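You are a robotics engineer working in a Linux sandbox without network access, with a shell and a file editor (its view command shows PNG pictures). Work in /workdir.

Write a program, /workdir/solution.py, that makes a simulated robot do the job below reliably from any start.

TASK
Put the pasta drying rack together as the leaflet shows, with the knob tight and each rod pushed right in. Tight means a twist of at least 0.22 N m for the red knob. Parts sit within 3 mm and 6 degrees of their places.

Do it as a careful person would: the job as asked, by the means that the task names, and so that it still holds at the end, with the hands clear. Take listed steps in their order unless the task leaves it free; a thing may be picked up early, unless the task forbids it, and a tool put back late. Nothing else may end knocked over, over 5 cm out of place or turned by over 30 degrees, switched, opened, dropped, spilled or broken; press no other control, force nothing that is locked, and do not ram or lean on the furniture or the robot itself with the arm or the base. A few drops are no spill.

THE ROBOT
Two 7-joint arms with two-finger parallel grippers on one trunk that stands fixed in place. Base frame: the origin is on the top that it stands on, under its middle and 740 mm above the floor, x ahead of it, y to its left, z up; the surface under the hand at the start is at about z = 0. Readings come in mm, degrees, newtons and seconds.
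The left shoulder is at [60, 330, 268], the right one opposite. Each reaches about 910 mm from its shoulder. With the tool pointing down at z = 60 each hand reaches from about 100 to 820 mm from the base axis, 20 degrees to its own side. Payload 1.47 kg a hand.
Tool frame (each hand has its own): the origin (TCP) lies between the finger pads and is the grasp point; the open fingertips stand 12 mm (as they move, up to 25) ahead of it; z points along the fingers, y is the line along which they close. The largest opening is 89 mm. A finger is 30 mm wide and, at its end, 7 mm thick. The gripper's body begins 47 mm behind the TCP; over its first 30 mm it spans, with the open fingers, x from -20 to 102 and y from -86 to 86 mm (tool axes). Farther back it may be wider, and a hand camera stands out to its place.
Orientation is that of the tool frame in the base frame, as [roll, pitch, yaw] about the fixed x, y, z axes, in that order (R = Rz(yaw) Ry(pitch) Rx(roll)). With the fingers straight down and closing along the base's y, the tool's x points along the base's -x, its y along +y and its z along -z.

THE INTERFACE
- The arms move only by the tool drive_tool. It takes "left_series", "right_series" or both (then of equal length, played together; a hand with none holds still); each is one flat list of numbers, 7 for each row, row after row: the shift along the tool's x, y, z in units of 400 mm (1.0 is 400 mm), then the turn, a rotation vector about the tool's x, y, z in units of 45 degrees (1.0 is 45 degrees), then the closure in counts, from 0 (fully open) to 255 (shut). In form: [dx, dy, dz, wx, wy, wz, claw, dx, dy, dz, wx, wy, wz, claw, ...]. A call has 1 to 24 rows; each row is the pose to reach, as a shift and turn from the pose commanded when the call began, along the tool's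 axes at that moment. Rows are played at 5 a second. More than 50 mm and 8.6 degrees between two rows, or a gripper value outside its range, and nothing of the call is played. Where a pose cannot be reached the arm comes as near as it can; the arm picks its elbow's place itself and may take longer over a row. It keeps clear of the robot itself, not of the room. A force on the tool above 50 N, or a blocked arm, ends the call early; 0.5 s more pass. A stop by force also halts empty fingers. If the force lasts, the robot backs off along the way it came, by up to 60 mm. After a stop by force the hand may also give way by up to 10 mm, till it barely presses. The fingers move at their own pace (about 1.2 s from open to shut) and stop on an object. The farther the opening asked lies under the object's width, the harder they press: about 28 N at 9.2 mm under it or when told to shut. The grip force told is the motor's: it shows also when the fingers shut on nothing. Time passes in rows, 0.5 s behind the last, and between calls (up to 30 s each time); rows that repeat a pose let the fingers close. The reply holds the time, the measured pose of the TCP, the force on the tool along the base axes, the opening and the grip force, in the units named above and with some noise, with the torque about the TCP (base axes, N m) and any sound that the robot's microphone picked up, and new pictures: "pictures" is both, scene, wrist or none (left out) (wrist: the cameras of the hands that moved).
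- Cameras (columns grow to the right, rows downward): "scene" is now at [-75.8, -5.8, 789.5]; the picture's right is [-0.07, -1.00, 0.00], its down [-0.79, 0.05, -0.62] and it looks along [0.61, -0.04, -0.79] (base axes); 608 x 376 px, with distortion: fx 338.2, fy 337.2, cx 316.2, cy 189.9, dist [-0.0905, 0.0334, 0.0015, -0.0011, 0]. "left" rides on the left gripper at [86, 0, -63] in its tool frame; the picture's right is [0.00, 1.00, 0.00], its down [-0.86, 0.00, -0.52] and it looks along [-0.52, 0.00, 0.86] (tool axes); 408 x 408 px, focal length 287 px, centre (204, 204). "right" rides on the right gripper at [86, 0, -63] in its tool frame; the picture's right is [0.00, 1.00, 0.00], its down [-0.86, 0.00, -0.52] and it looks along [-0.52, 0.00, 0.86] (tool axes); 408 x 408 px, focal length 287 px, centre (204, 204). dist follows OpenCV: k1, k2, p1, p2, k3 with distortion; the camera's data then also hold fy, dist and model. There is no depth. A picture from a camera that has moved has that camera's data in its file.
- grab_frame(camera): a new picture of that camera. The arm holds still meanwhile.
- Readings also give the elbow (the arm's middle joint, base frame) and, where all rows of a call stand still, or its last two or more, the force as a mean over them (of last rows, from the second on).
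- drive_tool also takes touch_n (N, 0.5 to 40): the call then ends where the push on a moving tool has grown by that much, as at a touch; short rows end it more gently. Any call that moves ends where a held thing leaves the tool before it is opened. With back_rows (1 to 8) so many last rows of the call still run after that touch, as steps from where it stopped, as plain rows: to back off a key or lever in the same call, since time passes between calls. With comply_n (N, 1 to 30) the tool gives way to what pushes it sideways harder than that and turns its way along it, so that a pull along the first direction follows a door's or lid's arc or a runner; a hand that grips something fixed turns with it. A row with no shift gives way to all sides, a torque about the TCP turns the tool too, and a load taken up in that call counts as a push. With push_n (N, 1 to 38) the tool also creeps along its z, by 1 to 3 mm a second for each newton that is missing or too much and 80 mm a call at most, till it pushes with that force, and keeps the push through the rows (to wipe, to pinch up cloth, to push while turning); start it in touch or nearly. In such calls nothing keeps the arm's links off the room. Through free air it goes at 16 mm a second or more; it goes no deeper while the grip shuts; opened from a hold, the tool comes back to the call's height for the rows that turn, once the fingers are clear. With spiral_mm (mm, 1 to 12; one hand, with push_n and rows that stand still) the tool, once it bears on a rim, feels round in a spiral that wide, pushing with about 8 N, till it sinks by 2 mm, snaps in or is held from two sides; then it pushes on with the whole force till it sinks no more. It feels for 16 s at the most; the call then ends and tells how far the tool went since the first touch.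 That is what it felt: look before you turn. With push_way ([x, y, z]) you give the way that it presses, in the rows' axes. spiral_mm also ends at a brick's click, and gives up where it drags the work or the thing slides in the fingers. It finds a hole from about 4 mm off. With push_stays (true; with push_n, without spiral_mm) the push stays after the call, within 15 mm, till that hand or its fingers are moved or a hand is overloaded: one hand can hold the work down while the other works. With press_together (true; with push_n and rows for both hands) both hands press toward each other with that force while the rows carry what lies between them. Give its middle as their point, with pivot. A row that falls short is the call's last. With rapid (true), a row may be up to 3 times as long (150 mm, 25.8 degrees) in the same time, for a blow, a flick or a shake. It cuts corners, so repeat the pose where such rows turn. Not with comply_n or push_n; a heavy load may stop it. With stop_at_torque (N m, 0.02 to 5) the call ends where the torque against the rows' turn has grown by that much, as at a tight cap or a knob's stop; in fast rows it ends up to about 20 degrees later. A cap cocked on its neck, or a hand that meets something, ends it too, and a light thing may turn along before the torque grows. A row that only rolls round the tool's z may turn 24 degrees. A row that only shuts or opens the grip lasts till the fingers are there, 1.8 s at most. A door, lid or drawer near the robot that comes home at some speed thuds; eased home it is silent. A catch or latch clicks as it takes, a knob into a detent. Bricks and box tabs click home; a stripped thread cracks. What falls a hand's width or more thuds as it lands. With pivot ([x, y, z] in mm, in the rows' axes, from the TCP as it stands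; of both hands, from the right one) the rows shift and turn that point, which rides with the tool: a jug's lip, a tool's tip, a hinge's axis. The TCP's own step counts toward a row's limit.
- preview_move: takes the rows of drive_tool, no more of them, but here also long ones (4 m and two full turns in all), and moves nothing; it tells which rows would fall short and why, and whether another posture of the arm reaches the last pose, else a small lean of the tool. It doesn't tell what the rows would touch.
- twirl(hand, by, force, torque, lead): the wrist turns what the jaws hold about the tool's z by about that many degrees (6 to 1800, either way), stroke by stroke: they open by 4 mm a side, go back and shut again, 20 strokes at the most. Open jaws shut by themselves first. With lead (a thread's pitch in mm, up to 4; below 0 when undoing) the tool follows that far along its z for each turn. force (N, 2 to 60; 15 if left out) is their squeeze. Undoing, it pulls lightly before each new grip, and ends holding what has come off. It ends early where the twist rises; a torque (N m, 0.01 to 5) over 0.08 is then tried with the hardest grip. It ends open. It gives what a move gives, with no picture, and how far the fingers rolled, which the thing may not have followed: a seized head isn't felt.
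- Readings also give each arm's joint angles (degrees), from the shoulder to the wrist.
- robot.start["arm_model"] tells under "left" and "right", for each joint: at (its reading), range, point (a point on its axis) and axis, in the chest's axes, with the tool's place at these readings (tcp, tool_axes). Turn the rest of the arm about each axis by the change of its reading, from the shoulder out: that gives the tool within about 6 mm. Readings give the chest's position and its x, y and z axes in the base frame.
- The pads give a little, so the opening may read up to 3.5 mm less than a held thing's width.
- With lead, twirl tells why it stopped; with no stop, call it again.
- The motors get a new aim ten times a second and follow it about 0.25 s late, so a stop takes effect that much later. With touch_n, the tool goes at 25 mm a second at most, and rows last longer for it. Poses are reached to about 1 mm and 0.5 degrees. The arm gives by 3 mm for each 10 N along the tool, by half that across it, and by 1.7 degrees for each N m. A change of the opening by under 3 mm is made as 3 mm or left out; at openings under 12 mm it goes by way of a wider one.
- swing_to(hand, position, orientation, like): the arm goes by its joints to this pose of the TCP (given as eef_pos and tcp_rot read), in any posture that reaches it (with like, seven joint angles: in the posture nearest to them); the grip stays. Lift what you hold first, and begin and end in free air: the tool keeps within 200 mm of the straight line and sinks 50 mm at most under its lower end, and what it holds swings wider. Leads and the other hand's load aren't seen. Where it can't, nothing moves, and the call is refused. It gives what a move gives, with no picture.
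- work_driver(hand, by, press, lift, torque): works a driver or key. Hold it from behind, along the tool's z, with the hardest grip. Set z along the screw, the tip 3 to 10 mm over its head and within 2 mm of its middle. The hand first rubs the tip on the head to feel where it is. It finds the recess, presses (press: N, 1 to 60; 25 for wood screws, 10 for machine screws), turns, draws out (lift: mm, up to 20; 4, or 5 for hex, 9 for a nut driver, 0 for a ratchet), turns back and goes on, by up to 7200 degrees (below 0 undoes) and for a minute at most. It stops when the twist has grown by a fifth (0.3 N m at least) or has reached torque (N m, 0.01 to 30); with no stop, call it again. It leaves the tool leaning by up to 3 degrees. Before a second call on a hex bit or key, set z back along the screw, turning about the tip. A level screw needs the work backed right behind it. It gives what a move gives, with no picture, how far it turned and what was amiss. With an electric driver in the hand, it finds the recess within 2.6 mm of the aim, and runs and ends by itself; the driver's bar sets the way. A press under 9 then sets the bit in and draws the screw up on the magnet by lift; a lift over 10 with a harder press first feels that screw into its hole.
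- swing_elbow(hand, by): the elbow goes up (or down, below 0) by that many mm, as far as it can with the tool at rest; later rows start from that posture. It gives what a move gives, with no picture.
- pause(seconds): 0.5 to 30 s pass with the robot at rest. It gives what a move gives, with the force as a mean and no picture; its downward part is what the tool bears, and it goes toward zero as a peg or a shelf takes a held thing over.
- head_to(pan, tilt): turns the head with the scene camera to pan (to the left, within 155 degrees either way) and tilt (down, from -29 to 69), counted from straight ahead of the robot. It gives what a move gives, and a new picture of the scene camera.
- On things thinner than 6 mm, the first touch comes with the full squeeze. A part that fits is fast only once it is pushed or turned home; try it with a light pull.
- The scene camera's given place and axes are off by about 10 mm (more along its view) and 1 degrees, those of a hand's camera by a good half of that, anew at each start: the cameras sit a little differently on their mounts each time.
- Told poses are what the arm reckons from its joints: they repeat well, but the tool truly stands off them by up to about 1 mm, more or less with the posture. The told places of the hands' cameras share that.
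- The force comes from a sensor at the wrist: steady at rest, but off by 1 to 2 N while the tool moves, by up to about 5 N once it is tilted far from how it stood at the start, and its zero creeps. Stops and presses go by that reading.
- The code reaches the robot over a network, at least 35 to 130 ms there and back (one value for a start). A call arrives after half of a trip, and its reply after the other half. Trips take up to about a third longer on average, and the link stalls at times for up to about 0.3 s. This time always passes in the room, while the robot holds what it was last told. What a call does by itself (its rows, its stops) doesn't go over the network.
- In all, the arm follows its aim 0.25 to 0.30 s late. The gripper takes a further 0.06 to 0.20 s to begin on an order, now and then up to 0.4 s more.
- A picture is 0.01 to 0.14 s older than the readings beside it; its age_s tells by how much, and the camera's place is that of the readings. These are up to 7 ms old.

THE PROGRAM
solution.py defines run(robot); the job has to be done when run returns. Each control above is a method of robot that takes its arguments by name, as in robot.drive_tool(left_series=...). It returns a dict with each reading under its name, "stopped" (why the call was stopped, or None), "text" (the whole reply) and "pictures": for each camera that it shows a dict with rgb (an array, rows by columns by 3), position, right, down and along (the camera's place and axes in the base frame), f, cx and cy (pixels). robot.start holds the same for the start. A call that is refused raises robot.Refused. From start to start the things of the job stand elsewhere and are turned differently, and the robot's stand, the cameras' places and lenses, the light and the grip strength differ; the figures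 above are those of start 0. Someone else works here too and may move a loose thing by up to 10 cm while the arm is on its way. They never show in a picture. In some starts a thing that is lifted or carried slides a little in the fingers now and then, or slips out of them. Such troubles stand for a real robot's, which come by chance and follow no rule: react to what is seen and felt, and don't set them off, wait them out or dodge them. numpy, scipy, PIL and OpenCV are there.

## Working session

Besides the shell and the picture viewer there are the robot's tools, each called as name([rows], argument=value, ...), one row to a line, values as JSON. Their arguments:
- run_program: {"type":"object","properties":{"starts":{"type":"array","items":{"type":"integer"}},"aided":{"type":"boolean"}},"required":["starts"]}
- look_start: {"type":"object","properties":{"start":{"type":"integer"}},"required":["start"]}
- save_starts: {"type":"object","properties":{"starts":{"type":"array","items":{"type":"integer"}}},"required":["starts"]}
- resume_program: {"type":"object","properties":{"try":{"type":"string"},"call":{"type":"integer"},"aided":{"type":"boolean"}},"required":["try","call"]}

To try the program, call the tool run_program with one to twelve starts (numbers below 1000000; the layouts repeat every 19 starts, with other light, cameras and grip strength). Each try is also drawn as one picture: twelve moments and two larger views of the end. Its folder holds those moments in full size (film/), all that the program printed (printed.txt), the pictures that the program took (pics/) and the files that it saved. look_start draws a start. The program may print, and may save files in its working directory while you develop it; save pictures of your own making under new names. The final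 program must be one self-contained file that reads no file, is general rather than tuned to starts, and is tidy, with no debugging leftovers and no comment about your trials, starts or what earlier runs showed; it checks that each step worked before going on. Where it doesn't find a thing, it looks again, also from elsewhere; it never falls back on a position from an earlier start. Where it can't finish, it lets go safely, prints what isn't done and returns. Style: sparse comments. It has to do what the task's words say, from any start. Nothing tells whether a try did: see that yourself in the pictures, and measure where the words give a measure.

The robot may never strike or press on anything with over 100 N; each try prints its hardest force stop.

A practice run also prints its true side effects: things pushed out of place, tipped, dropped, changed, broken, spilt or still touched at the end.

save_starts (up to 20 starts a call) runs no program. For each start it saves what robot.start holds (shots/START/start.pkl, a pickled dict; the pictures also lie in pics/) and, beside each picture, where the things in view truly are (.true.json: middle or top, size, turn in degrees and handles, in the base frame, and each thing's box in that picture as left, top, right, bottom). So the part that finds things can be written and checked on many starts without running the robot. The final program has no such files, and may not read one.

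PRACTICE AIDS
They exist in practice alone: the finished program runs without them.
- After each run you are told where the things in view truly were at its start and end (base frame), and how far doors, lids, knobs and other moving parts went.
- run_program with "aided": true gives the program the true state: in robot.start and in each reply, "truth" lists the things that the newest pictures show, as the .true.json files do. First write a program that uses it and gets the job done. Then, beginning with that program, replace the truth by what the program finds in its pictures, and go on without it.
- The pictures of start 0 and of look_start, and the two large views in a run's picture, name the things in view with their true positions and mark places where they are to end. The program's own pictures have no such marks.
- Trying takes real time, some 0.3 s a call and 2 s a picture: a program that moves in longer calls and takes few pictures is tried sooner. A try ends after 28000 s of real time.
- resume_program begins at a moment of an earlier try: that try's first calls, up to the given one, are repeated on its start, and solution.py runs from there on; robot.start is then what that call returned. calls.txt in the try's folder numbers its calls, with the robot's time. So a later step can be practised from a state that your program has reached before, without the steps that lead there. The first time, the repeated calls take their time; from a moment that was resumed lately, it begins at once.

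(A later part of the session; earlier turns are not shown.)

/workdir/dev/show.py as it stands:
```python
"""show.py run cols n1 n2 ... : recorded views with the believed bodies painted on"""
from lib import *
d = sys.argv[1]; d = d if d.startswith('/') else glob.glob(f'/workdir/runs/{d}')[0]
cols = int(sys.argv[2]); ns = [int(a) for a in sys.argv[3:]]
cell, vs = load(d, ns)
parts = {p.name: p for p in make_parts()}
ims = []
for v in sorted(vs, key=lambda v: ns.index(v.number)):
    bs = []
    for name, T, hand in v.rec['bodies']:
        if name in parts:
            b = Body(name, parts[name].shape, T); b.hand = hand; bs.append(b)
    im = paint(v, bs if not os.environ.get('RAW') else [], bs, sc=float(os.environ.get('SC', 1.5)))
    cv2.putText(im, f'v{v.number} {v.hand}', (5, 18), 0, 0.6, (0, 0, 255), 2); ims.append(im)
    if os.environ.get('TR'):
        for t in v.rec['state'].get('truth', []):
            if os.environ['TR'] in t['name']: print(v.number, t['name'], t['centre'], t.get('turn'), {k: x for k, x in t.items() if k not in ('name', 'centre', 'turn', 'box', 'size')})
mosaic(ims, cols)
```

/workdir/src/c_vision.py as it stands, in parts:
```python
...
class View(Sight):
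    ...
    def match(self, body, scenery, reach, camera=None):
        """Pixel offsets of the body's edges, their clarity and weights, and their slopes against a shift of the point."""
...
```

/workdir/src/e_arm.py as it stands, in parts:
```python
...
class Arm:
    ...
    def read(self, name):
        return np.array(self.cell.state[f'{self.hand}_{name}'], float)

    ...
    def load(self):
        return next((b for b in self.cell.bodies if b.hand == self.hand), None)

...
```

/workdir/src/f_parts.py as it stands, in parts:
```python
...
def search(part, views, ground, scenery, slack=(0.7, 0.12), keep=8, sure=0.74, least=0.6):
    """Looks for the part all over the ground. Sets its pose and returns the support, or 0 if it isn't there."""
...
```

View /workdir/runs/043_start63/film.png

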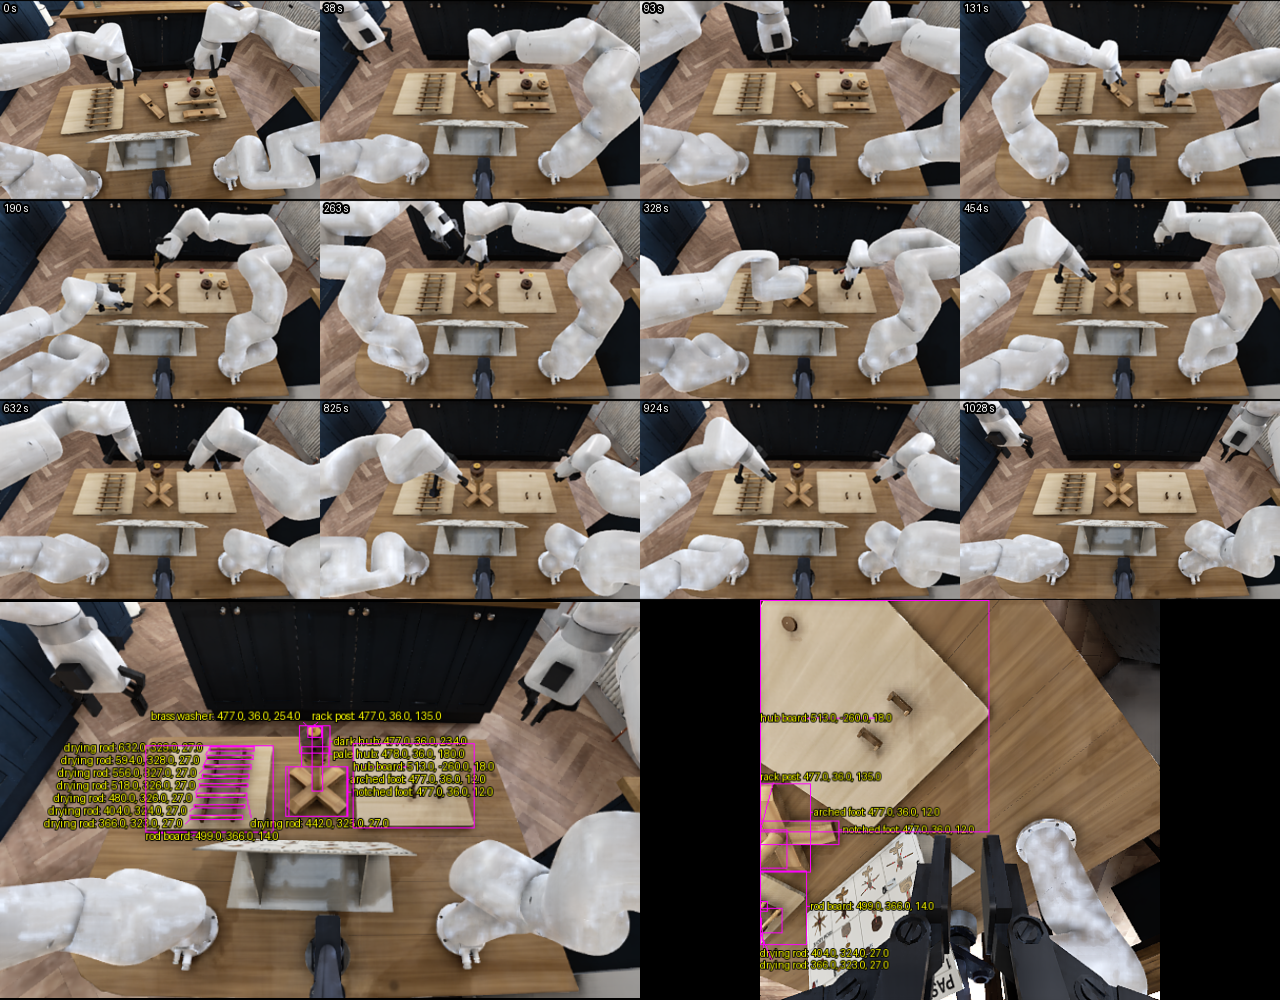

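```bash
cd /workdir/runs; for s in 57 58 59 60 61 62 64 65 70; do echo "-- $s"; grep "final\|true proud\|pressed" 043_start$s/notes.txt | cut -d' ' -f3- | sed 's/  */ /g; s/ z \[.*\] yaw/ yaw/' | cut -c1-190; done
```

```text
-- 57
 final proud [0.87 0.91 0.93 0.28 0.5 1.03 0.97 1.19] askew [ 1.02 2.33 -1.13 -0.43 -1.58 -0.53 -0.64 -1.49]
 true proud [0.8 0.8 1.51 0.1 0. 1. 1. 0. ] askew [ 0.71 2.12 -1.41 0. -1. -1. 0. -1. ] yaw err [-0.06 0.06]
 final proud [0.77 0.75 0.96 0.54 0.68 0.78 0.95 1.28] askew [ 0.57 1.06 -0.19 -0.31 -0.81 -0.66 -0.67 -1.04]
 true proud [0.8 0.8 0.8 0.1 0. 1. 1. 0. ] askew [ 0.71 0.71 -0.71 0. 0. -1. 0. -1. ] yaw err [-0.19 0.1 ]
-- 58
 final proud [1.97 4.49 2.07 1.15 0.84 1.13 1.09 0.82] askew [-0.69 -2.6 2.24 1.48 1.16 -1.02 -0.39 -0.35]
 true proud [2.22 4.3 2.26 0.85 1. 0. 0. 1. ] askew [-0.88 -3.04 1.94 1.97 0. -1. -1. -1. ] yaw err [-0.11 -0.18]
 pressed True span 359.3 [array([1.1, 3. , 0.6]), array([-0.9, -1.6, 0.1])]
 final proud [0.91 0.76 1.83 1.17 0.71 1.06 1.18 0.77] askew [-0.67 -1.97 1.97 1.2 1.21 -0.98 -0.37 -0.63]
 true proud [0.83 0.08 2.26 0.85 1. 0. 0. 1. ] askew [ 0.55 -1.55 1.94 1.97 0. -1. -1. -1. ] yaw err [ 0.2 -0.11]
 final proud [0.88 1. 2.1 1.1 1.05 1.14 1.09 0.78] askew [-0.43 -0.38 0.9 0.63 0.42 -0.47 -0.46 -1.12]
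 true proud [1.52 0.8 2.24 0.83 1. 1. 0. 1. ] askew [-0.17 -0.86 0.53 0.55 0. 0. -1. -1. ] yaw err [ 0.04 -0.05]
-- 59
 final proud [3.25 1.22 1. 1.02 0.91 0.83 0.6 1.13] askew [-2.82 1.05 -0.92 -1.54 -1.28 -1.28 3.1 -0.57]
 true proud [ 2.89 1.55 0.8 0.8 0.99 -0.01 0.06 0.99] askew [-3.02 1.25 -0.86 -0.86 -1.57 -1.55 2.45 -1.57] yaw err [ 0.05 -0.37]
 pressed True span 358.6 [array([-1. , 0. , -0.7]), array([ 0. , -0.5, 0.8])]
 final proud [0.9 0.95 0.99 0.63 0.79 0.81 0.61 1.03] askew [-1.3 1.13 -0.13 -0.92 -1.17 -1.15 3.29 -0.6 ]
 true proud [ 0.08 0.83 0.11 0.78 -0.03 0.99 0.06 0.99] askew [-1.55 0.55 -0.14 -2.27 -2.55 -1.57 2.45 -1.57] yaw err [-0.23 -0.29]
 final proud [0.9 1.19 1.08 0.73 0.82 0.92 0.8 1.11] askew [-1.25 0.36 -0.77 -0.68 -0.81 -0.88 0.35 -1.46]
 true proud [ 0.08 0.83 0.11 0.8 -0.01 1. 0.02 0.99] askew [-1.55 0.55 -0.14 -0.86 -1.55 -0.57 0.45 -1.57] yaw err [ 0.15 -0.02]
-- 60
 final proud [1.17 0.95 1.06 1.4 0.77 1.15 0.94 0.81] askew [-0.56 -1.14 -0.87 0.19 -0.79 -0.57 -0.44 -0.61]
 true proud [0.93 0.17 0.93 0.27 1.06 0.13 0.06 1.13] askew [-1.33 -1.98 -1.33 -0.57 -2.29 -1.22 -2.22 -1.29] yaw err [-0.52 -0.64]
 final proud [1.18 0.97 1.08 1.28 0.83 0.85 0.96 0.78] askew [-0.33 -0.47 -0.53 0.44 -0.06 -0.5 -0.48 -0.6 ]
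 true proud [0.93 0.93 0.93 0.27 1.13 0.13 0.13 1.13] askew [-1.33 -1.33 -1.33 -0.57 -1.29 -1.22 -1.22 -1.29] yaw err [-0.64 -0.65]
-- 61
 final proud [1.06 1.13 1.23 1.57 1.12 1.26 1.06 1.1 ] askew [ 0.71 0.33 -0.52 0.76 1.88 0.76 2.17 -1.76]
 true proud [ 0.78 0.78 0.8 1.47 -0.01 1. -0.03 1.06] askew [ 2.27 2.27 0.86 2.99 1.55 0.57 2.55 -2.43] yaw err [ 0.92 -0.22]
 final proud [0.97 1.02 1.13 1.74 1.05 1.04 1.01 1.27] askew [ 0.19 0.1 -0.66 0.19 1.27 0.75 0.32 -0.03]
 true proud [0.8 0.78 0.8 1.5 0. 1. 1.02 1.04] askew [ 0.86 2.27 0.86 1.58 0.55 0.57 -0.43 -1.43] yaw err [ 1.02 -0.47]
-- 62
 final proud [0.9 0.88 0.89 0.34 0.7 0.71 0.67 1.21] askew [-0.31 -0.02 -0.81 0.37 -0.78 -0.86 1.4 -0.58]
 true proud [1.5 0.08 0.78 0.11 1.04 0.04 0. 1.02] askew [-1.58 -1.55 -2.27 -0.14 -1.43 -1.45 0.55 -0.43] yaw err [-1.02 -0.36]
 final proud [0.82 1.16 0.93 0.71 0.57 0.94 0.61 1.07] askew [-0.44 -0.15 -0.61 0.31 -0.56 -0.48 0.58 -0.58]
 true proud [1.5 0.08 0.78 0.11 1.04 0.02 0.02 1.02] askew [-1.58 -1.55 -2.27 -0.14 -1.43 -0.45 -0.45 -0.43] yaw err [-0.99 -0.42]
-- 64
 final proud [0.76 0.83 1.35 1.2 0.65 0.99 1.08 1.11] askew [-1.16 -0.14 0.73 1.86 0.35 0.61 0.43 -0.61]
 true proud [0.13 1.52 1.5 0.78 1. 1. 1. 0.02] askew [-1.27 0.17 1.58 2.27 0.57 0.57 0.57 -0.45] yaw err [0.21 0.13]
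 final proud [0.58 0.88 1.46 1.13 0.76 0.97 1.47 0.93] askew [-0.59 -0.22 0.54 0.05 0.3 0.45 0.28 -0.41]
 true proud [0.83 1.52 0.8 0.8 0.98 0.98 0.98 1.01] askew [-0.55 0.17 0.86 0.86 2.14 2.14 2.14 1.14] yaw err [0.18 1.13]
-- 65
 final proud [1.36 1.3 1.18 1.17 0.72 1.14 0.69 0.93] askew [ 0.77 0.93 0.05 1.29 0.88 -0.47 1.13 -0.21]
 true proud [1.55 0.85 0.11 0.85 1. 0. 1. 1. ] askew [ 1.25 1.97 -0.14 1.97 1. -1. 0. 0. ] yaw err [ 0.12 -0.28]
 final proud [1.3 1.73 1.18 1.18 0.58 1.14 0.69 0.87] askew [ 0.74 0.84 0.23 0.52 0.97 -0.34 0.48 0.12]
 true proud [0.83 0.13 0.11 1.55 1. 0. 1. 1. ] askew [ 0.55 1.27 -0.14 1.25 1. -1. 0. 0. ] yaw err [ 0.02 -0.36]
-- 70
 final proud [3.74 0.71 1.48 0.58 1.11 0.59 0.77 0.95] askew [ 2.65 1.51 2.57 -2.77 -0.75 -0.47 -1.46 -0.99]
 true proud [3. 1. 1. 1. 0.8 0.8 0.1 0.8] askew [ 3. 3. 4. -2. -2.12 -0.71 -2.83 -0.71] yaw err [ 0.68 -0.23]
 pressed True span 359.2 [array([0.5, 0.6, 0.1]), array([ 0.5, -2.3, 0. ])]
 final proud [0.86 0.5 1.47 0.57 1.14 0.5 0.83 0.86] askew [ 1.52 1.07 2.58 -2.59 -0.87 -0.47 -1.55 -1.29]
 true proud [0.02 1.02 1.06 0.95 0.06 0.78 0.78 0.75] askew [ 0.45 0.43 2.43 -3.57 -2.97 -2.27 -2.27 -3.69] yaw err [-0.26 -1.06]
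 final proud [0.96 0.44 1.48 0.74 1.09 0.55 0.78 1. ] askew [ 0.95 0.1 1.34 -0.67 -0.7 -0.59 -0.73 -0.09]
 true proud [0.02 1.02 1.04 0.99 0.08 0.78 0.78 0.78] askew [ 0.45 0.43 1.43 -1.57 -1.55 -2.27 -2.27 -2.27] yaw err [-0.09 -0.92]
```

```bash
cd /workdir/runs; for s in 57 58 59 60 61 62 64 65 70; do echo -n "$s: "; awk '/==/{if(n!="")printf "%s:%d ", n, d; n=$4; d=0} /dab at/{d++} END{print ""}' 043_start$s/notes.txt | sed 's/[0-9]*:0 //g'; done; awk '/== 7 /,/== 9 /' 043_start61/notes.txt | grep -v "^.\{10,14\}   0\.[0-9]*/" | cut -c1-150 | head -70
```

```text
57: 
58: 8:1 
59: 
60: 
61: 3:15 8:1 
62: 5:1 
64: 5:1 
65: 
70: 3:1 
[307 v74] == 7 fitting the washer t=474 real=781 cpu=97 rss=253
[310 v75] take washer: right cost 2.7 w34 tilt 1 seen 0.79 [-0.11 -0.12  0.19  0.47 -0.11 -0.02]
[313 v76]  between the fingers 0.90 [ 0.17  0.13  0.19  0.02 -0.45 -0.  ]
[316 v77]  width 33.6 in hand 0.78 0.73 [-1.   -0.15  0.78  0.26 -0.51  0.01]
[321 v77]  watch (180, 320, 50, 180) blur 0.19
[323 v79]  width 33.6 in hand 0.79 0.74 [ 0.23  0.13 -0.3  -0.01  0.96 -0.01]
[329 v81]  down False [0.44 0.29 2.19 0.14 0.1  0.11] [ 0.  -0.6  0.1]
[333 v83]  off [  0.3   -0.55   0.26   0.41   0.51 -60.06]
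[333 v83] == 8 fitting the knob t=513 real=853 cpu=107 rss=253
[336 v84] take knob: right cost 1.8 w34 tilt 2 seen 0.67 [ 0.06 -0.07  0.16 -0.47 -0.08  0.24]
[339 v85]  between the fingers 0.69 [-0.38 -0.39  0.09  0.17  1.07  0.34]
[342 v86]  width 33.6 in hand 0.67 0.62 [-0.21  0.02 -0.   -0.43 -0.73  0.43]
[347 v86] REFUSED swing_to it found no way there; nothing moved
[356 v86]  watch (180, 280, 85, 0) blur 0.20
[358 v88]  width 33.6 in hand 0.60 0.54 [ 0.1  -0.16 -0.21  0.03  0.43 -0.15]
[370 v92]   dab at 0.3 [-0.23 -0.59  0.  ] [-0.1 -0.3  0.1] [0. 0. 0.]
[378 v92]  down True [ 0.89  0.42  8.46 -0.37 -0.26 -0.09] [ 0.3 -0.3  0.1]
[382 v94]  off [  0.01   0.06   7.54   0.69   0.15 -60.19]
[382 v94] == 9 tightening the knob t=580 real=947 cpu=119 rss=253
```

```bash
cd /workdir/dev; cat > rt2.py <<'E'
"""true radius/askew of the mounted rods through a run; prints changes"""
import pickle, glob, sys, numpy as np, re
for d in sys.argv[1:]:
    d = glob.glob('/workdir/runs/' + d)[0]; last = {}; print(d)
    notes = open(d + '/notes.txt').read()
    for f in sorted(glob.glob(d + '/v*.pkl')):
        r = pickle.load(open(f, 'rb')); T = r['state'].get('truth', []); n = int(f[-7:-4])
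        h = [t for t in T if t['name'] == 'pale hub']
        if not h or h[0]['centre'][2] < 170: continue
        for t in T:
            if t['name'] != 'drying rod' or not 168 < t['centre'][2] < 176: continue
            v = np.subtract(t['centre'], h[0]['centre']); rr = np.hypot(*v[:2]); a = np.degrees(np.arctan2(v[1], v[0])) - h[0]['yaw']
            if rr > 100: continue
            k = int(round(a / 90)) % 4; s = np.radians((a + 45) % 90 - 45) * rr
            if k not in last or abs(rr - last[k][0]) > 1.3 or abs(s - last[k][1]) > 2.2:
                print(f'  v{n} bore {k} r {rr:.1f} side {s:.1f} z {t["centre"][2]} hub {h[0]["centre"]} {h[0]["yaw"]}', '(prev v%d)' % last[k][2] if k in last else '', (re.findall(r'== \d+ [a-z0-9 ]+', notes[:notes.find(f' v{n + 1}]') if f' v{n + 1}]' in notes else notes.find(f' v{n + 2}]')]) or [''])[-1]); last[k] = [rr, s, n]
            else: last[k][2] = n
E
python3 rt2.py 043_start58 043_start59 043_start70; awk '/== 3 /,/== 4 /' ../runs/043_start61/notes.txt | cut -c1-170 | head -60
```

```text
/workdir/runs/043_start58
  v116 bore 0 r 89.1 side -0.3 z 174.0 hub [476.0, 39.0, 180.0] -133.0  == 11 putting in rod 1 t
  v130 bore 2 r 89.2 side 1.1 z 175.0 hub [476.0, 39.0, 180.0] -133.0  == 12 putting in rod 2 t
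  v144 bore 1 r 89.9 side 0.4 z 174.0 hub [475.0, 40.0, 180.0] -133.0  == 13 putting in rod 3 t
  v158 bore 3 r 89.1 side -0.3 z 174.0 hub [476.0, 39.0, 180.0] -133.0  == 14 putting in rod 4 t
  v160 bore 0 r 90.5 side -1.6 z 172.0 hub [476.0, 39.0, 180.0] -134.0 (prev v159) == 14 putting in rod 4 t
  v160 bore 2 r 93.3 side -3.0 z 171.0 hub [476.0, 39.0, 180.0] -134.0 (prev v159) == 14 putting in rod 4 t
  v160 bore 1 r 91.2 side -0.9 z 173.0 hub [476.0, 39.0, 180.0] -134.0 (prev v159) == 14 putting in rod 4 t
  v172 bore 3 r 90.6 side 1.2 z 172.0 hub [477.0, 38.0, 180.0] -134.0 (prev v171) == 15 putting in rod 5 t
  v186 bore 1 r 90.6 side 2.7 z 171.0 hub [476.0, 38.0, 180.0] -134.0 (prev v185) == 16 putting in rod 6 t
  v224 bore 2 r 89.1 side -1.6 z 172.0 hub [476.0, 39.0, 180.0] -134.0 (prev v223) == 19 making sure that all rods are right in t
/workdir/runs/043_start59
  v122 bore 3 r 89.8 side -0.9 z 174.0 hub [475.0, 32.0, 180.0] -134.0  == 11 putting in rod 1 t
  v136 bore 1 r 89.8 side 0.6 z 174.0 hub [474.0, 33.0, 180.0] -134.0  == 12 putting in rod 2 t
  v150 bore 0 r 89.8 side -0.9 z 174.0 hub [475.0, 33.0, 180.0] -134.0  == 13 putting in rod 3 t
  v164 bore 2 r 89.8 side -0.9 z 174.0 hub [474.0, 33.0, 180.0] -134.0  == 14 putting in rod 4 t
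  v202 bore 3 r 89.9 side 2.0 z 171.0 hub [475.0, 33.0, 180.0] -134.0 (prev v201) == 17 putting in rod 7 t
  v204 bore 3 r 91.9 side -3.0 z 171.0 hub [474.0, 33.0, 180.0] -134.0 (prev v203) == 17 putting in rod 7 t
  v242 bore 3 r 89.1 side -1.6 z 172.0 hub [474.0, 33.0, 180.0] -134.0 (prev v241) == 19 making sure that all rods are right in t
/workdir/runs/043_start70
  v100 bore 0 r 90.0 side 0.6 z 173.0 hub [508.0, -4.0, 180.0] 89.0  == 11 putting in rod 1 t
  v114 bore 2 r 90.0 side -1.0 z 174.0 hub [509.0, -2.0, 180.0] 90.0  == 12 putting in rod 2 t
  v118 bore 0 r 90.0 side -2.0 z 172.0 hub [508.0, -3.0, 180.0] 90.0 (prev v117) == 13 putting in rod 3 t
  v128 bore 1 r 89.0 side -1.0 z 174.0 hub [509.0, -3.0, 180.0] 90.0  == 13 putting in rod 3 t
  v142 bore 0 r 92.1 side 3.4 z 171.0 hub [509.0, -2.0, 180.0] 91.0 (prev v141) == 14 putting in rod 4 t
  v142 bore 1 r 90.1 side 3.4 z 171.0 hub [509.0, -2.0, 180.0] 91.0 (prev v141) == 14 putting in rod 4 t
  v142 bore 3 r 95.0 side -2.7 z 175.0 hub [509.0, -2.0, 180.0] 91.0  == 14 putting in rod 4 t
  v142 bore 2 r 90.0 side 1.4 z 172.0 hub [509.0, -2.0, 180.0] 91.0 (prev v141) == 14 putting in rod 4 t
  v144 bore 3 r 89.0 side -2.6 z 174.0 hub [505.0, -1.0, 180.0] 91.0 (prev v143) == 14 putting in rod 4 t
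  v212 bore 0 r 89.0 side 0.4 z 172.0 hub [503.0, -2.0, 180.0] 91.0 (prev v211) == 19 making sure that all rods are right in t
[75 v28] == 3 fitting the post t=163 real=330 cpu=53 rss=253
[78 v29] take post: right cost 1.6 w15.2 tilt 35 seen 0.68 [-0.45 -0.44 -0.18 -0.08 -0.76  0.02]
[81 v30]  between the fingers 0.52 [ 0.66  0.95 -1.29  0.43 -0.53  0.12]
[84 v31]  width 16.0 in hand 0.55 0.49 [-0.4   2.68 -1.13 -1.43 -0.26  0.09]
[90 v31]  watch (180, 240, 30, 180) blur 0.65
[92 v33]  width 16.0 in hand 0.62 0.57 [ 1.26  0.98 -0.26  0.16  0.13 -0.4 ]
[92 v33]    0.83/0.83/228: notc 0.84 arch 0.80 post 0.62 [ 0.13 -0.01 -0.04 -0.01 -0.15  0.1 ] [ 0.12 -0.09 -0.21  0.16 -0.03 -0.07]
[95 v35]    0.82/0.82/229: notc 0.85 arch 0.79 post 0.49 [ 0.11 -0.07  0.19 -0.01  0.    0.02] [ 0.    0.42  0.1  -0.04  0.01 -0.08]
[101 v35]   dab at 2.0 [-0.26  1.88 -0.  ] [ 1.5 -0.3 -2.8] [0.  0.1 0. ]
[108 v35]   dab at 2.0 [ 0.77 -0.73  0.  ] [ 1.6 -0.8 -3.2] [0.  0.1 0. ]
[115 v35]   dab at 2.1 [-1.34  2.27 -0.  ] [ 1.7 -0.6 -3.2] [0.  0.1 0. ]
[122 v35]   dab at 1.8 [-0.95  1.38 -0.  ] [ 1.7 -0.9 -2.8] [0.  0.1 0. ]
[129 v35]   dab at 1.8 [-0.64 -0.59  0.  ] [ 1.8 -0.6 -3.1] [0.  0.1 0. ]
[136 v35]   dab at 1.7 [-0.79 -0.24  0.  ] [ 1.6 -0.6 -2.7] [0.  0.1 0. ]
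[140 v37]  width 16.0 in hand 0.59 0.55 [-0.07 -1.18 -0.27  0.4  -0.13  0.08]
[140 v37]    0.83/0.83/230: notc 0.85 arch 0.80 post 0.59 [ 0.4  -0.36  0.06  0.01  0.01 -0.09] [ 0.02 -0.04 -0.02  0.    0.02  0.01]
[143 v39]    0.82/0.82/225: notc 0.84 arch 0.80 post 0.64 [ 0.12  0.23  0.19 -0.01  0.02  0.06] [-0.43 -2.17 -0.68  0.46 -0.18  0.3 ]
[148 v39]   dab at 0.5 [-0.27 -0.07  0.  ] [ 1.7 -0.4 -2.9] [0.  0.  0.1]
[155 v39]   dab at 0.6 [ 0.48 -0.37 -0.  ] [ 1.4 -0.2 -3. ] [0. 0. 0.]
[160 v39]   dab at 0.6 [-0.02  0.72 -0.  ] [ 1.7 -0.7 -2.9] [0.  0.  0.1]
[167 v39]   dab at 0.6 [ 0.63 -0.06 -0.  ] [ 1.4 -0.6 -2.7] [0.  0.  0.1]
[174 v39]   dab at 0.7 [ 0.2  -0.67  0.  ] [ 1.6 -0.5 -2.7] [0.  0.  0.1]
[181 v39]   dab at 1.8 [-1.21 -0.36  0.  ] [ 1.9 -0.4 -2.7] [0.  0.  0.1]
[185 v41]  width 16.0 in hand 0.58 0.55 [ 0.23  0.93  0.04 -0.24  0.03 -0.13]
[185 v41]    0.82/0.82/227: notc 0.84 arch 0.79 post 0.58 [-0.75 -0.25 -0.04  0.01 -0.02  0.  ] [ 0.14  0.26  0.2  -0.04  0.04 -0.04]
[188 v43]  width 16.0 in hand 0.60 0.59 [-1.5  -2.43  1.37  0.47  0.01  0.49]
[188 v43]    0.80/0.80/235: notc 0.84 arch 0.79 post 0.61 [ 0.57 -0.25  0.04 -0.01  0.01  0.03] [ 0.07  0.32 -0.86 -0.01 -0.13 -0.12]
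[191 v45]    0.81/0.81/233: notc 0.83 arch 0.80 post 0.61 [-0.31  0.18  0.05  0.    0.01 -0.09] [-0.23 -0.06 -0.47  0.08 -0.1  -0.03]
[197 v45]   dab at -1.0 [ 1.5  -0.33 -0.  ] [ 1.8 -0.6 -3.1] [0.  0.  0.1]
[204 v45]   dab at -0.8 [ 0.28 -0.93  0.  ] [ 1.7 -0.4 -3.4] [0.  0.  0.1]
[211 v45]   dab at 0.7 [-0.53  0.77  0.  ] [ 1.9 -0.5 -3.3] [0.  0.  0.1]
[216 v45]  down True [ 0.07 -0.01  0.57  0.07  0.07 -0.07] [ 1.7 -0.6 -2.9]
[220 v47]    0.83/0.83/249: notc 0.86 arch 0.78 post 0.67 [ 0.38 -0.31  0.    0.04 -0.03 -0.45] [ 0.54 -0.21  0.82  0.08 -0.09  0.06]
[220 v47]  off [ 0.18 -0.03  0.81 -0.06 -0.05 88.01]
[220 v47] == 4 fitting the pale hub t=332 real=567 cpu=68 rss=253
```

```bash
cd /workdir/dev; cat lg.py | head -20; awk '/== 14 /,/== 15 /' ../runs/043_start58/notes.txt | cut -c1-75,130-260; awk '/== 14 /,/== 15 /' ../runs/043_start70/notes.txt | cut -c1-75,130-260
```

```text
"""lg.py run a b : short log"""
import sys,re,glob
d=glob.glob(f'/workdir/runs/{sys.argv[1]}')[0]; a,b=int(sys.argv[2]),int(sys.argv[3])
txt=open(d+'/log.txt').read()
for m in re.finditer(r'^(\d+) (\w+) (\{.*?\}) v(\d+)\n(.*?)(?=^\d+ \w+ \{|\Z)',txt,re.S|re.M):
    n=int(m[1])
    if a<=n<=b:
        f=dict(re.findall(r'^([\w ,]+): (.*)$',m[5],re.M))
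        c=lambda k:f.get(k,'').replace(' ','')
        print(n,m[2][:6],m[3][:28] if m[2]!='swing_to' else m[3][9:16],'t',f.get('t'),'L',c('left_eef_pos'),c('left_contact_force'),c('left_width'),'R',c('right_eef_pos'),c('right_contact_force'),c('right_width'),'|',f.get('stopped','')[:60],f.get('heard',''))
[465 v148] == 14 putting in rod 4 t=1016 real=1935 cpu=204 rss=266
[469 v149] take rod 4: left cost 1.5 w10 tilt 0 seen 0.84 [ 0.73 -0.6   0.1
[472 v150]  between the fingers 0.85 [-0.15 -0.25  0.07 -0.03 -0.   -0.01]
[475 v151]  width 9.5 in hand 0.79 0.75 [ 0.13 -0.36  0.2   0.36  0.56 -0.1
[478 v151]  watch (250, 120, 70, 0) blur 0.30
[480 v153]  width 9.5 in hand 0.71 0.65 [-0.45 -0.09  0.43  0.03 -1.16  0.1
[480 v153]    0.78/0.77/556: notc 0.87 arch 0.79 post 0.79 pale 0.78 dark 018 -0.38 -0.11 -0.23  0.06] [ 0.14 -0.14 -0.35  0.11 -0.22  0.05]
[482 v153]  team [-0.33 -0.37 -0.87] aide [ 0.17  0.69 -0.71] -104
[483 v154]    0.76/0.77/735: notc 0.83 arch 0.79 post 0.78 pale 0.78 dark 00.13  0.15  0.08]
[488 v154]  hold None 33.2 [-0.4 -0.5  0.3]
[490 v156]  width 9.5 in hand 0.67 0.62 [ 0.29  0.04  0.36  0.02  1.3  -0.2
[490 v156]    0.76/0.76/804: notc 0.88 arch 0.79 post 0.77 pale 0.75 dark 017  0.1   0.02 -0.07 -0.23] [ 0.04 -0.11 -0.15  0.1  -0.36  0.08]
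[493 v158]    0.76/0.76/829: notc 0.89 arch 0.77 post 0.79 pale 0.75 dark 015  0.03 -0.03 -0.    0.03] [-0.02  0.05 -0.24 -0.02  0.05 -0.02]
[500 v160]    0.72/0.72/381: notc 0.86 arch 0.74 post 0.77 pale 0.71 dark 029  0.1  -0.05 -0.1   0.16] [ 0.11 -0.04 -0.04  0.05  0.28  0.04]
[500 v160]  in True felt -0.3 [-0.21  0.03  0.95] [-0.2  0.5 -0.6]
[501 v160]  drooped False [ 0.1  1.7 -0.2]
[505 v162]  rod 0.80
[507 v162]  sits [ 3.07 -1.2   0.92  0.52  1.97  0.  ]
[507 v162] == 15 putting in rod 5 t=1086 real=2104 cpu=220 rss=266
[433 v132] == 14 putting in rod 4 t=942 real=1903 cpu=201 rss=318
[436 v133] take rod 3: left cost 1.9 w10 tilt 0 seen 0.86 [ 0.84  0.19  0.0
[439 v134]  between the fingers 0.88 [ 0.    0.04  0.01  0.06  0.04 -0.05]
[442 v135]  width 9.5 in hand 0.72 0.67 [-0.02 -0.72  0.34  0.56  0.56  0.1
[443 v135] REFUSED swing_to it found no way there; nothing moved
[450 v135] REFUSED swing_to it found no way there; nothing moved
[460 v135]  watch (180, 120, 12, 180) blur 0.24
[462 v137]  width 9.5 in hand 0.75 0.70 [-0.38 -0.09  0.69  0.08 -0.18 -0.0
[462 v137]    0.66/0.67/399: notc 0.80 arch 0.75 post 0.69 pale 0.55 dark 043 -0.28  0.13  0.14  0.46] [ 0.1  -0.01 -0.18 -0.   -0.13  0.03]
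[465 v137]  team [-0.02 -0.86 -0.5 ] aide [-0.34  0.62 -0.71] -62
[466 v138]    0.63/0.63/531: notc 0.74 arch 0.72 post 0.23 pale 0.69 dark 00.08 -0.07 -0.01]
[469 v138]  hold None 34.0 [-1.6  0.3 -0.6]
[471 v140]  width 9.5 in hand 0.73 0.69 [-0.01  0.    0.24  0.01  0.16 -0.0
[471 v140]    0.63/0.62/698: notc 0.79 arch 0.75 post 0.69 pale 0.67 dark 075  0.02 -0.    0.03 -0.28] [ 0.07  0.12 -0.35 -0.11 -0.15  0.01]
[474 v142]  width 9.5 in hand 0.78 0.73 [-0.07 -0.24  0.5   0.21  0.15  0.0
[474 v142]    0.64/0.64/713: notc 0.76 arch 0.73 post 0.72 pale 0.69 dark 004  0.15 -0.01 -0.   -0.16] [-0.04  0.08 -0.28 -0.09 -0.17  0.04]
[482 v144]    0.66/0.67/482: notc 0.79 arch 0.74 post 0.83 pale 0.65 dark 073  0.1  -0.15 -0.06  2.06] [ 0.25  0.11 -0.62 -0.12 -0.59  0.04]
[482 v144]  in True felt 6.0 [-0.2   0.02  6.64] [ 1.8 -0.6 -0.6]
[485 v146]    0.39/0.67/485: notc 0.77 arch 0.73 post 0.83 pale 0.69 dark 028  0.22 -0.2   0.47  0.38] [ 0.49 -0.06 -0.57  0.08  0.11 -0.08]
[485 v146]  in True felt -3.2 [-0.04  0.34  1.31] [ 1.4  0.8 -0.5]
[486 v146]  drooped False [ 1.2  1.1 -0.8]
[490 v148]  rod 0.83
[492 v148]  sits [ 3.27 -3.26  0.97  3.19  2.32  0.02]
[492 v148] == 15 putting in rod 5 t=1038 real=2139 cpu=220 rss=318
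```

```bash
cd /workdir/dev; python3 lg.py 043_start58 493 502 | cut -c1-200; python3 lg.py 043_start70 468 487 | cut -c1-200; OMP_NUM_THREADS=1 SC=1.3 python3 show.py 043_start70 3 138 139 140 141 142 143
```

```text
493 grab_f {'camera': 'right'} t None L    R    |  
494 drive_ {} t 1066.4 L [386.5,134.9,189.5] [0.1,1.2,0.2] 9.5 R [470.8,26.6,273.1] [-0.3,-0.5,0.1] 33.2 |  
495 drive_ {} t 1067.5 L [386.0,133.5,188.3] [-0.2,1.3,0.1] 9.5 R [470.8,26.6,273.1] [-0.4,-0.6,0.1] 33.2 |  
496 drive_ {} t 1068.5 L [385.6,134.9,189.3] [0.1,1.3,0.0] 9.5 R [470.9,26.6,273.1] [-0.2,-0.4,0.1] 33.2 |  
497 drive_ {'touch_n': 6} t 1071.4 L [396.1,124.8,189.0] [-1.3,0.6,-0.4] 9.5 R [471.1,26.6,273.1] [0.6,-0.4,0.3] 33.2 |  
498 drive_ {'touch_n': 4} t 1074.2 L [404.6,117.0,189.0] [-0.2,0.5,-0.6] 9.5 R [471.8,26.1,272.8] [0.5,-0.5,-0.1] 33.2 |  
499 grab_f {'camera': 'left'} t None L    R    |  
500 grab_f {'camera': 'right'} t None L    R    |  
501 drive_ {'touch_n': 3} t 1077.0 L [404.4,117.8,186.4] [0.1,1.7,-0.2] 9.5 R [471.7,25.7,273.8] [-0.4,-0.9,2.9] 33.5 |  
502 drive_ {} t 1078.5 L [404.4,118.0,186.3] [-0.1,1.0,0.2] 23.5 R [471.8,25.8,273.8] [0.0,-0.5,2.8] 33.5 |  
468 drive_ {} t 1004.0 L [669.7,10.6,184.0] [1.8,-1.4,0.2] 9.5 R [516.5,-15.4,272.1] [-1.4,0.4,-0.5] 56.4 |  
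469 drive_ {} t 1005.6 L [669.7,10.6,184.0] [1.6,-1.3,0.1] 9.5 R [516.3,-15.2,271.9] [-1.6,0.3,-0.6] 34.0 |  
470 grab_f {'camera': 'left'} t None L    R    |  
471 grab_f {'camera': 'right'} t None L    R    |  
472 drive_ {} t 1009.8 L [643.3,11.7,183.0] [1.5,-1.5,0.7] 9.5 R [516.3,-15.1,271.9] [-1.6,0.4,-0.4] 34.0 |  
473 grab_f {'camera': 'left'} t None L    R    |  
474 grab_f {'camera': 'right'} t None L    R    |  
475 drive_ {} t 1014.2 L [640.3,10.7,183.7] [1.7,-1.0,0.8] 9.5 R [516.6,-15.3,272.6] [-1.5,0.2,1.0] 33.7 |  
476 drive_ {} t 1015.2 L [639.5,11.5,182.3] [1.1,-1.6,0.2] 9.5 R [516.5,-15.3,272.6] [-1.3,0.1,1.6] 33.7 |  
477 drive_ {} t 1016.3 L [639.9,10.9,184.6] [1.3,-1.7,0.6] 9.5 R [516.5,-15.4,272.6] [-1.4,0.0,1.9] 33.7 |  
478 drive_ {} t 1017.3 L [639.6,10.9,183.2] [1.7,-1.9,0.2] 9.5 R [516.5,-15.4,272.6] [-1.4,0.3,1.9] 33.7 |  
479 drive_ {'touch_n': 6} t 1020.2 L [624.3,11.5,182.6] [2.8,0.6,0.1] 9.5 R [516.5,-15.7,272.5] [-2.2,-1.1,1.9] 33.7 |  
480 drive_ {'touch_n': 4} t 1022.0 L [620.6,11.6,183.3] [1.8,-0.6,-0.6] 9.5 R [516.1,-15.6,272.6] [-1.5,0.0,0.2] 33.7 |  
481 grab_f {'camera': 'left'} t None L    R    |  
482 grab_f {'camera': 'right'} t None L    R    |  
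483 drive_ {'touch_n': 8} t 1026.7 L [610.7,13.2,182.7] [1.4,0.8,-0.5] 9.5 R [513.5,-14.6,272.6] [-2.2,-0.8,-0.1] 33.7 |  
484 grab_f {'camera': 'left'} t None L    R    |  
485 grab_f {'camera': 'right'} t None L    R    |  
486 drive_ {'touch_n': 3} t 1029.6 L [611.3,11.6,179.4] [1.2,1.1,-0.8] 9.5 R [513.6,-14.6,272.7] [-1.8,-1.5,-0.4] 33.7 |  
487 drive_ {} t 1031.1 L [611.2,11.0,180.3] [1.7,-1.1,0.4] 23.1 R [513.4,-14.2,272.7] [-1.8,-0.3,0.0] 33.7 |  
```

View /tmp/s.png

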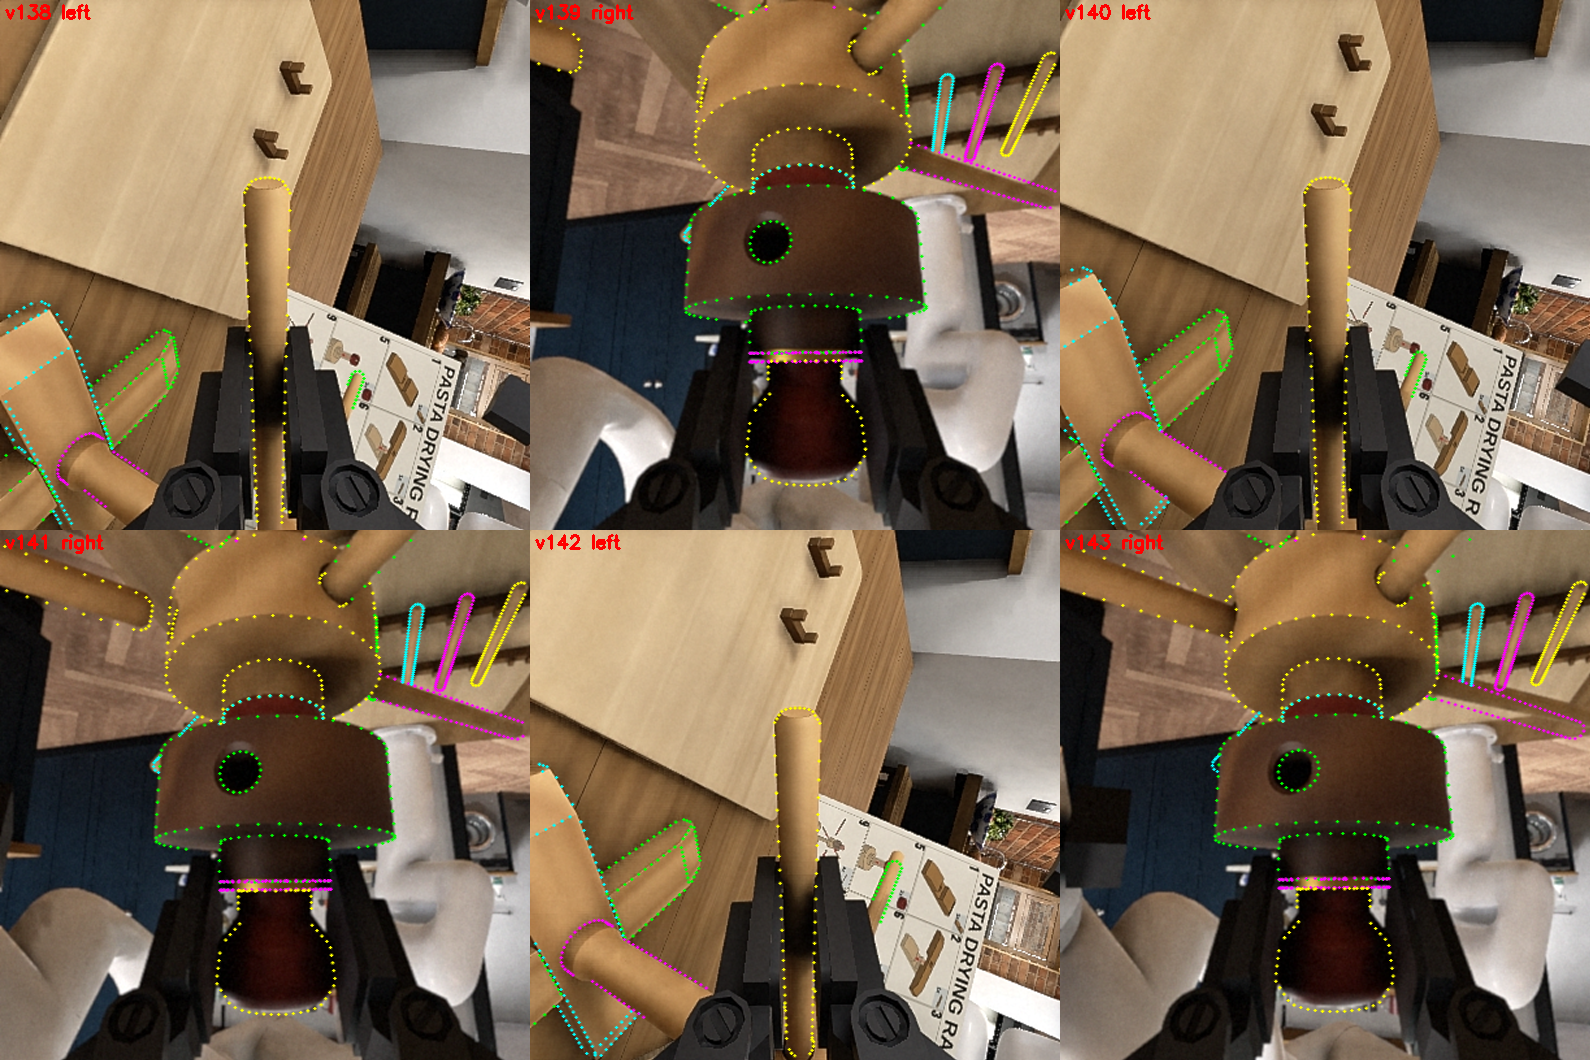

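```bash
cd /workdir/dev; OMP_NUM_THREADS=1 SC=1.3 TR=post python3 show.py 043_start61 3 29 30 31 34 35 36 | cut -c1-200
```

```text
29 rack post [464.0, -361.0, 35.0] None {'yaw': -180.0, 'tilt': 90, 'foot_top_z': [18.0, 52.0]}
30 rack post [463.0, -362.0, 75.0] None {'yaw': 174.0, 'tilt': 90, 'foot_top_z': [58.0, 91.0]}
31 rack post [477.0, -40.0, 197.0] None {'yaw': 136.0, 'tilt': 1, 'foot_top_z': [63.0, 330.0]}
34 rack post [477.0, -41.0, 161.0] None {'yaw': 136.0, 'tilt': 1, 'foot_top_z': [27.0, 295.0]}
35 rack post [477.0, -41.0, 177.0] None {'yaw': 137.0, 'tilt': 1, 'foot_top_z': [43.0, 311.0]}
36 rack post [477.0, -41.0, 177.0] None {'yaw': 137.0, 'tilt': 1, 'foot_top_z': [43.0, 311.0]}
```

View /tmp/s.png

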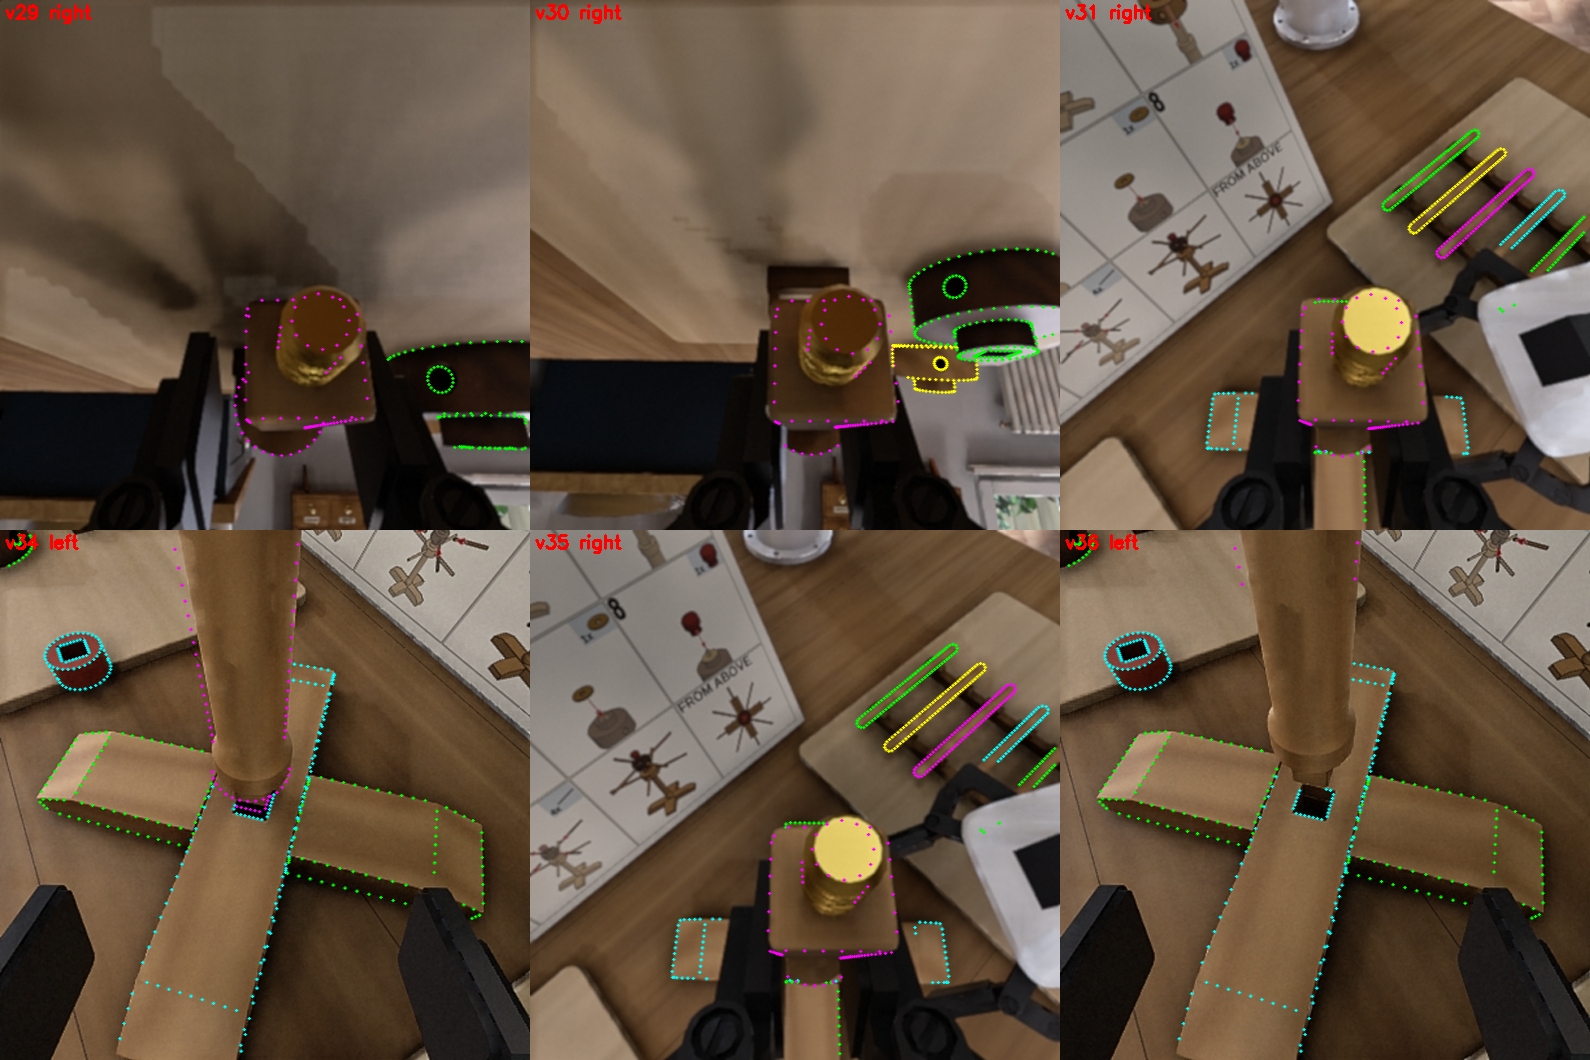

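```bash
cd /workdir/runs; python3 - <<'E'
import glob,re
rows={}
for d in sorted(glob.glob('03[678]_*')+glob.glob('043_*')):
    t=open(d+'/notes.txt').read()
    for blk in re.split(r'\n(?=\[\d+ v\d+\] == )',t):
        m=re.match(r'\[\d+ v\d+\] == (\d+) ([a-z ]+)',blk); w=re.search(r'watch (\(.*?\)) blur ([\d.]+)',blk)
        if m and w: rows.setdefault(m[2].strip()[-12:].rstrip(' t'),[]).append((float(w[2]),blk.count('dab at'),d[-2:],w[1]))
for k,v in rows.items():
    v.sort(); print(k,len(v),'blur',v[0][0],v[len(v)//2][0],v[-1][0],'dabs:',[(b,n,s) for b,n,s,_ in v if n])
print(rows['ing the pos'] if 'ing the pos' in rows else [v for k,v in rows.items() if 'pos' in k][0])
E
```

```text
rched foo 37 blur 0.26 0.27 0.32 dabs: []
g the pos 37 blur 0.38 0.49 0.66 dabs: [(0.49, 1, '70'), (0.5, 1, '52'), (0.5, 1, '53'), (0.65, 15, '61')]
e pale hub 36 blur 0.24 0.27 0.98 dabs: [(0.24, 3, '37'), (0.28, 1, '55')]
the collar 37 blur 0.16 0.2 0.26 dabs: [(0.19, 1, '29'), (0.19, 4, '34'), (0.22, 8, '44'), (0.24, 1, '45'), (0.24, 1, '62'), (0.24, 1, '64')]
e dark hub 37 blur 0.19 0.25 0.28 dabs: [(0.25, 18, '29')]
the washer 36 blur 0.18 0.24 0.28 dabs: [(0.25, 4, '39')]
g the knob 36 blur 0.19 0.2 0.28 dabs: [(0.19, 1, '29'), (0.2, 1, '58'), (0.2, 1, '61'), (0.22, 6, '44')]
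tting in rod 288 blur 0.19 0.25 0.35 dabs: [(0.22, 1, '46'), (0.25, 1, '36'), (0.25, 1, '50'), (0.25, 4, '43'), (0.25, 9, '40'), (0.28, 1, '48'), (0.28, 7, '40')]
[(0.38, 0, '30', '(180, 260, 30, 180)'), (0.38, 0, '35', '(180, 260, 30, 180)'), (0.38, 0, '37', '(180, 260, 30, 180)'), (0.38, 0, '41', '(180, 260, 30, 180)'), (0.38, 0, '49', '(180, 260, 30, 180)'), (0.38, 0, '54', '(180, 260, 30, 180)'), (0.38, 0, '56', '(180, 260, 30, 180)'), (0.39, 0, '29', '(180, 240, 30, 180)'), (0.39, 0, '38', '(180, 260, 30, 180)'), (0.39, 0, '48', '(180, 240, 30, 180)'), (0.49, 0, '42', '(250, 320, 12, 180)'), (0.49, 0, '43', '(250, 320, 12, 180)'), (0.49, 0, '45', '(250, 320, 12, 180)'), (0.49, 0, '47', '(250, 320, 12, 180)'), (0.49, 0, '50', '(250, 320, 12, 180)'), (0.49, 0, '51', '(250, 260, 12, 180)'), (0.49, 0, '59', '(250, 300, 12, 180)'), (0.49, 0, '60', '(250, 320, 12, 180)'), (0.49, 1, '70', '(250, 260, 12, 180)'), (0.5, 0, '31', '(250, 320, 12, 180)'), (0.5, 0, '33', '(250, 320, 12, 180)'), (0.5, 0, '34', '(250, 320, 12, 180)'), (0.5, 0, '36', '(250, 320, 12, 180)'), (0.5, 0, '44', '(250, 320, 12, 180)'), (0.5, 0, '55', '(250, 320, 12, 180)'), (0.5, 1, '52', '(250, 320, 12, 180)'), (0.5, 1, '53', '(250, 320, 12, 180)'), (0.63, 0, '64', '(180, 260, 30, 180)'), (0.64, 0, '39', '(180, 300, 30, 180)'), (0.65, 0, '40', '(180, 300, 30, 180)'), (0.65, 0, '46', '(180, 300, 30, 180)'), (0.65, 0, '57', '(180, 240, 30, 180)'), (0.65, 0, '58', '(180, 240, 30, 180)'), (0.65, 0, '62', '(180, 260, 30, 180)'), (0.65, 0, '63', '(180, 260, 30, 180)'), (0.65, 15, '61', '(180, 240, 30, 180)'), (0.66, 0, '65', '(180, 240, 30, 180)')]
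```

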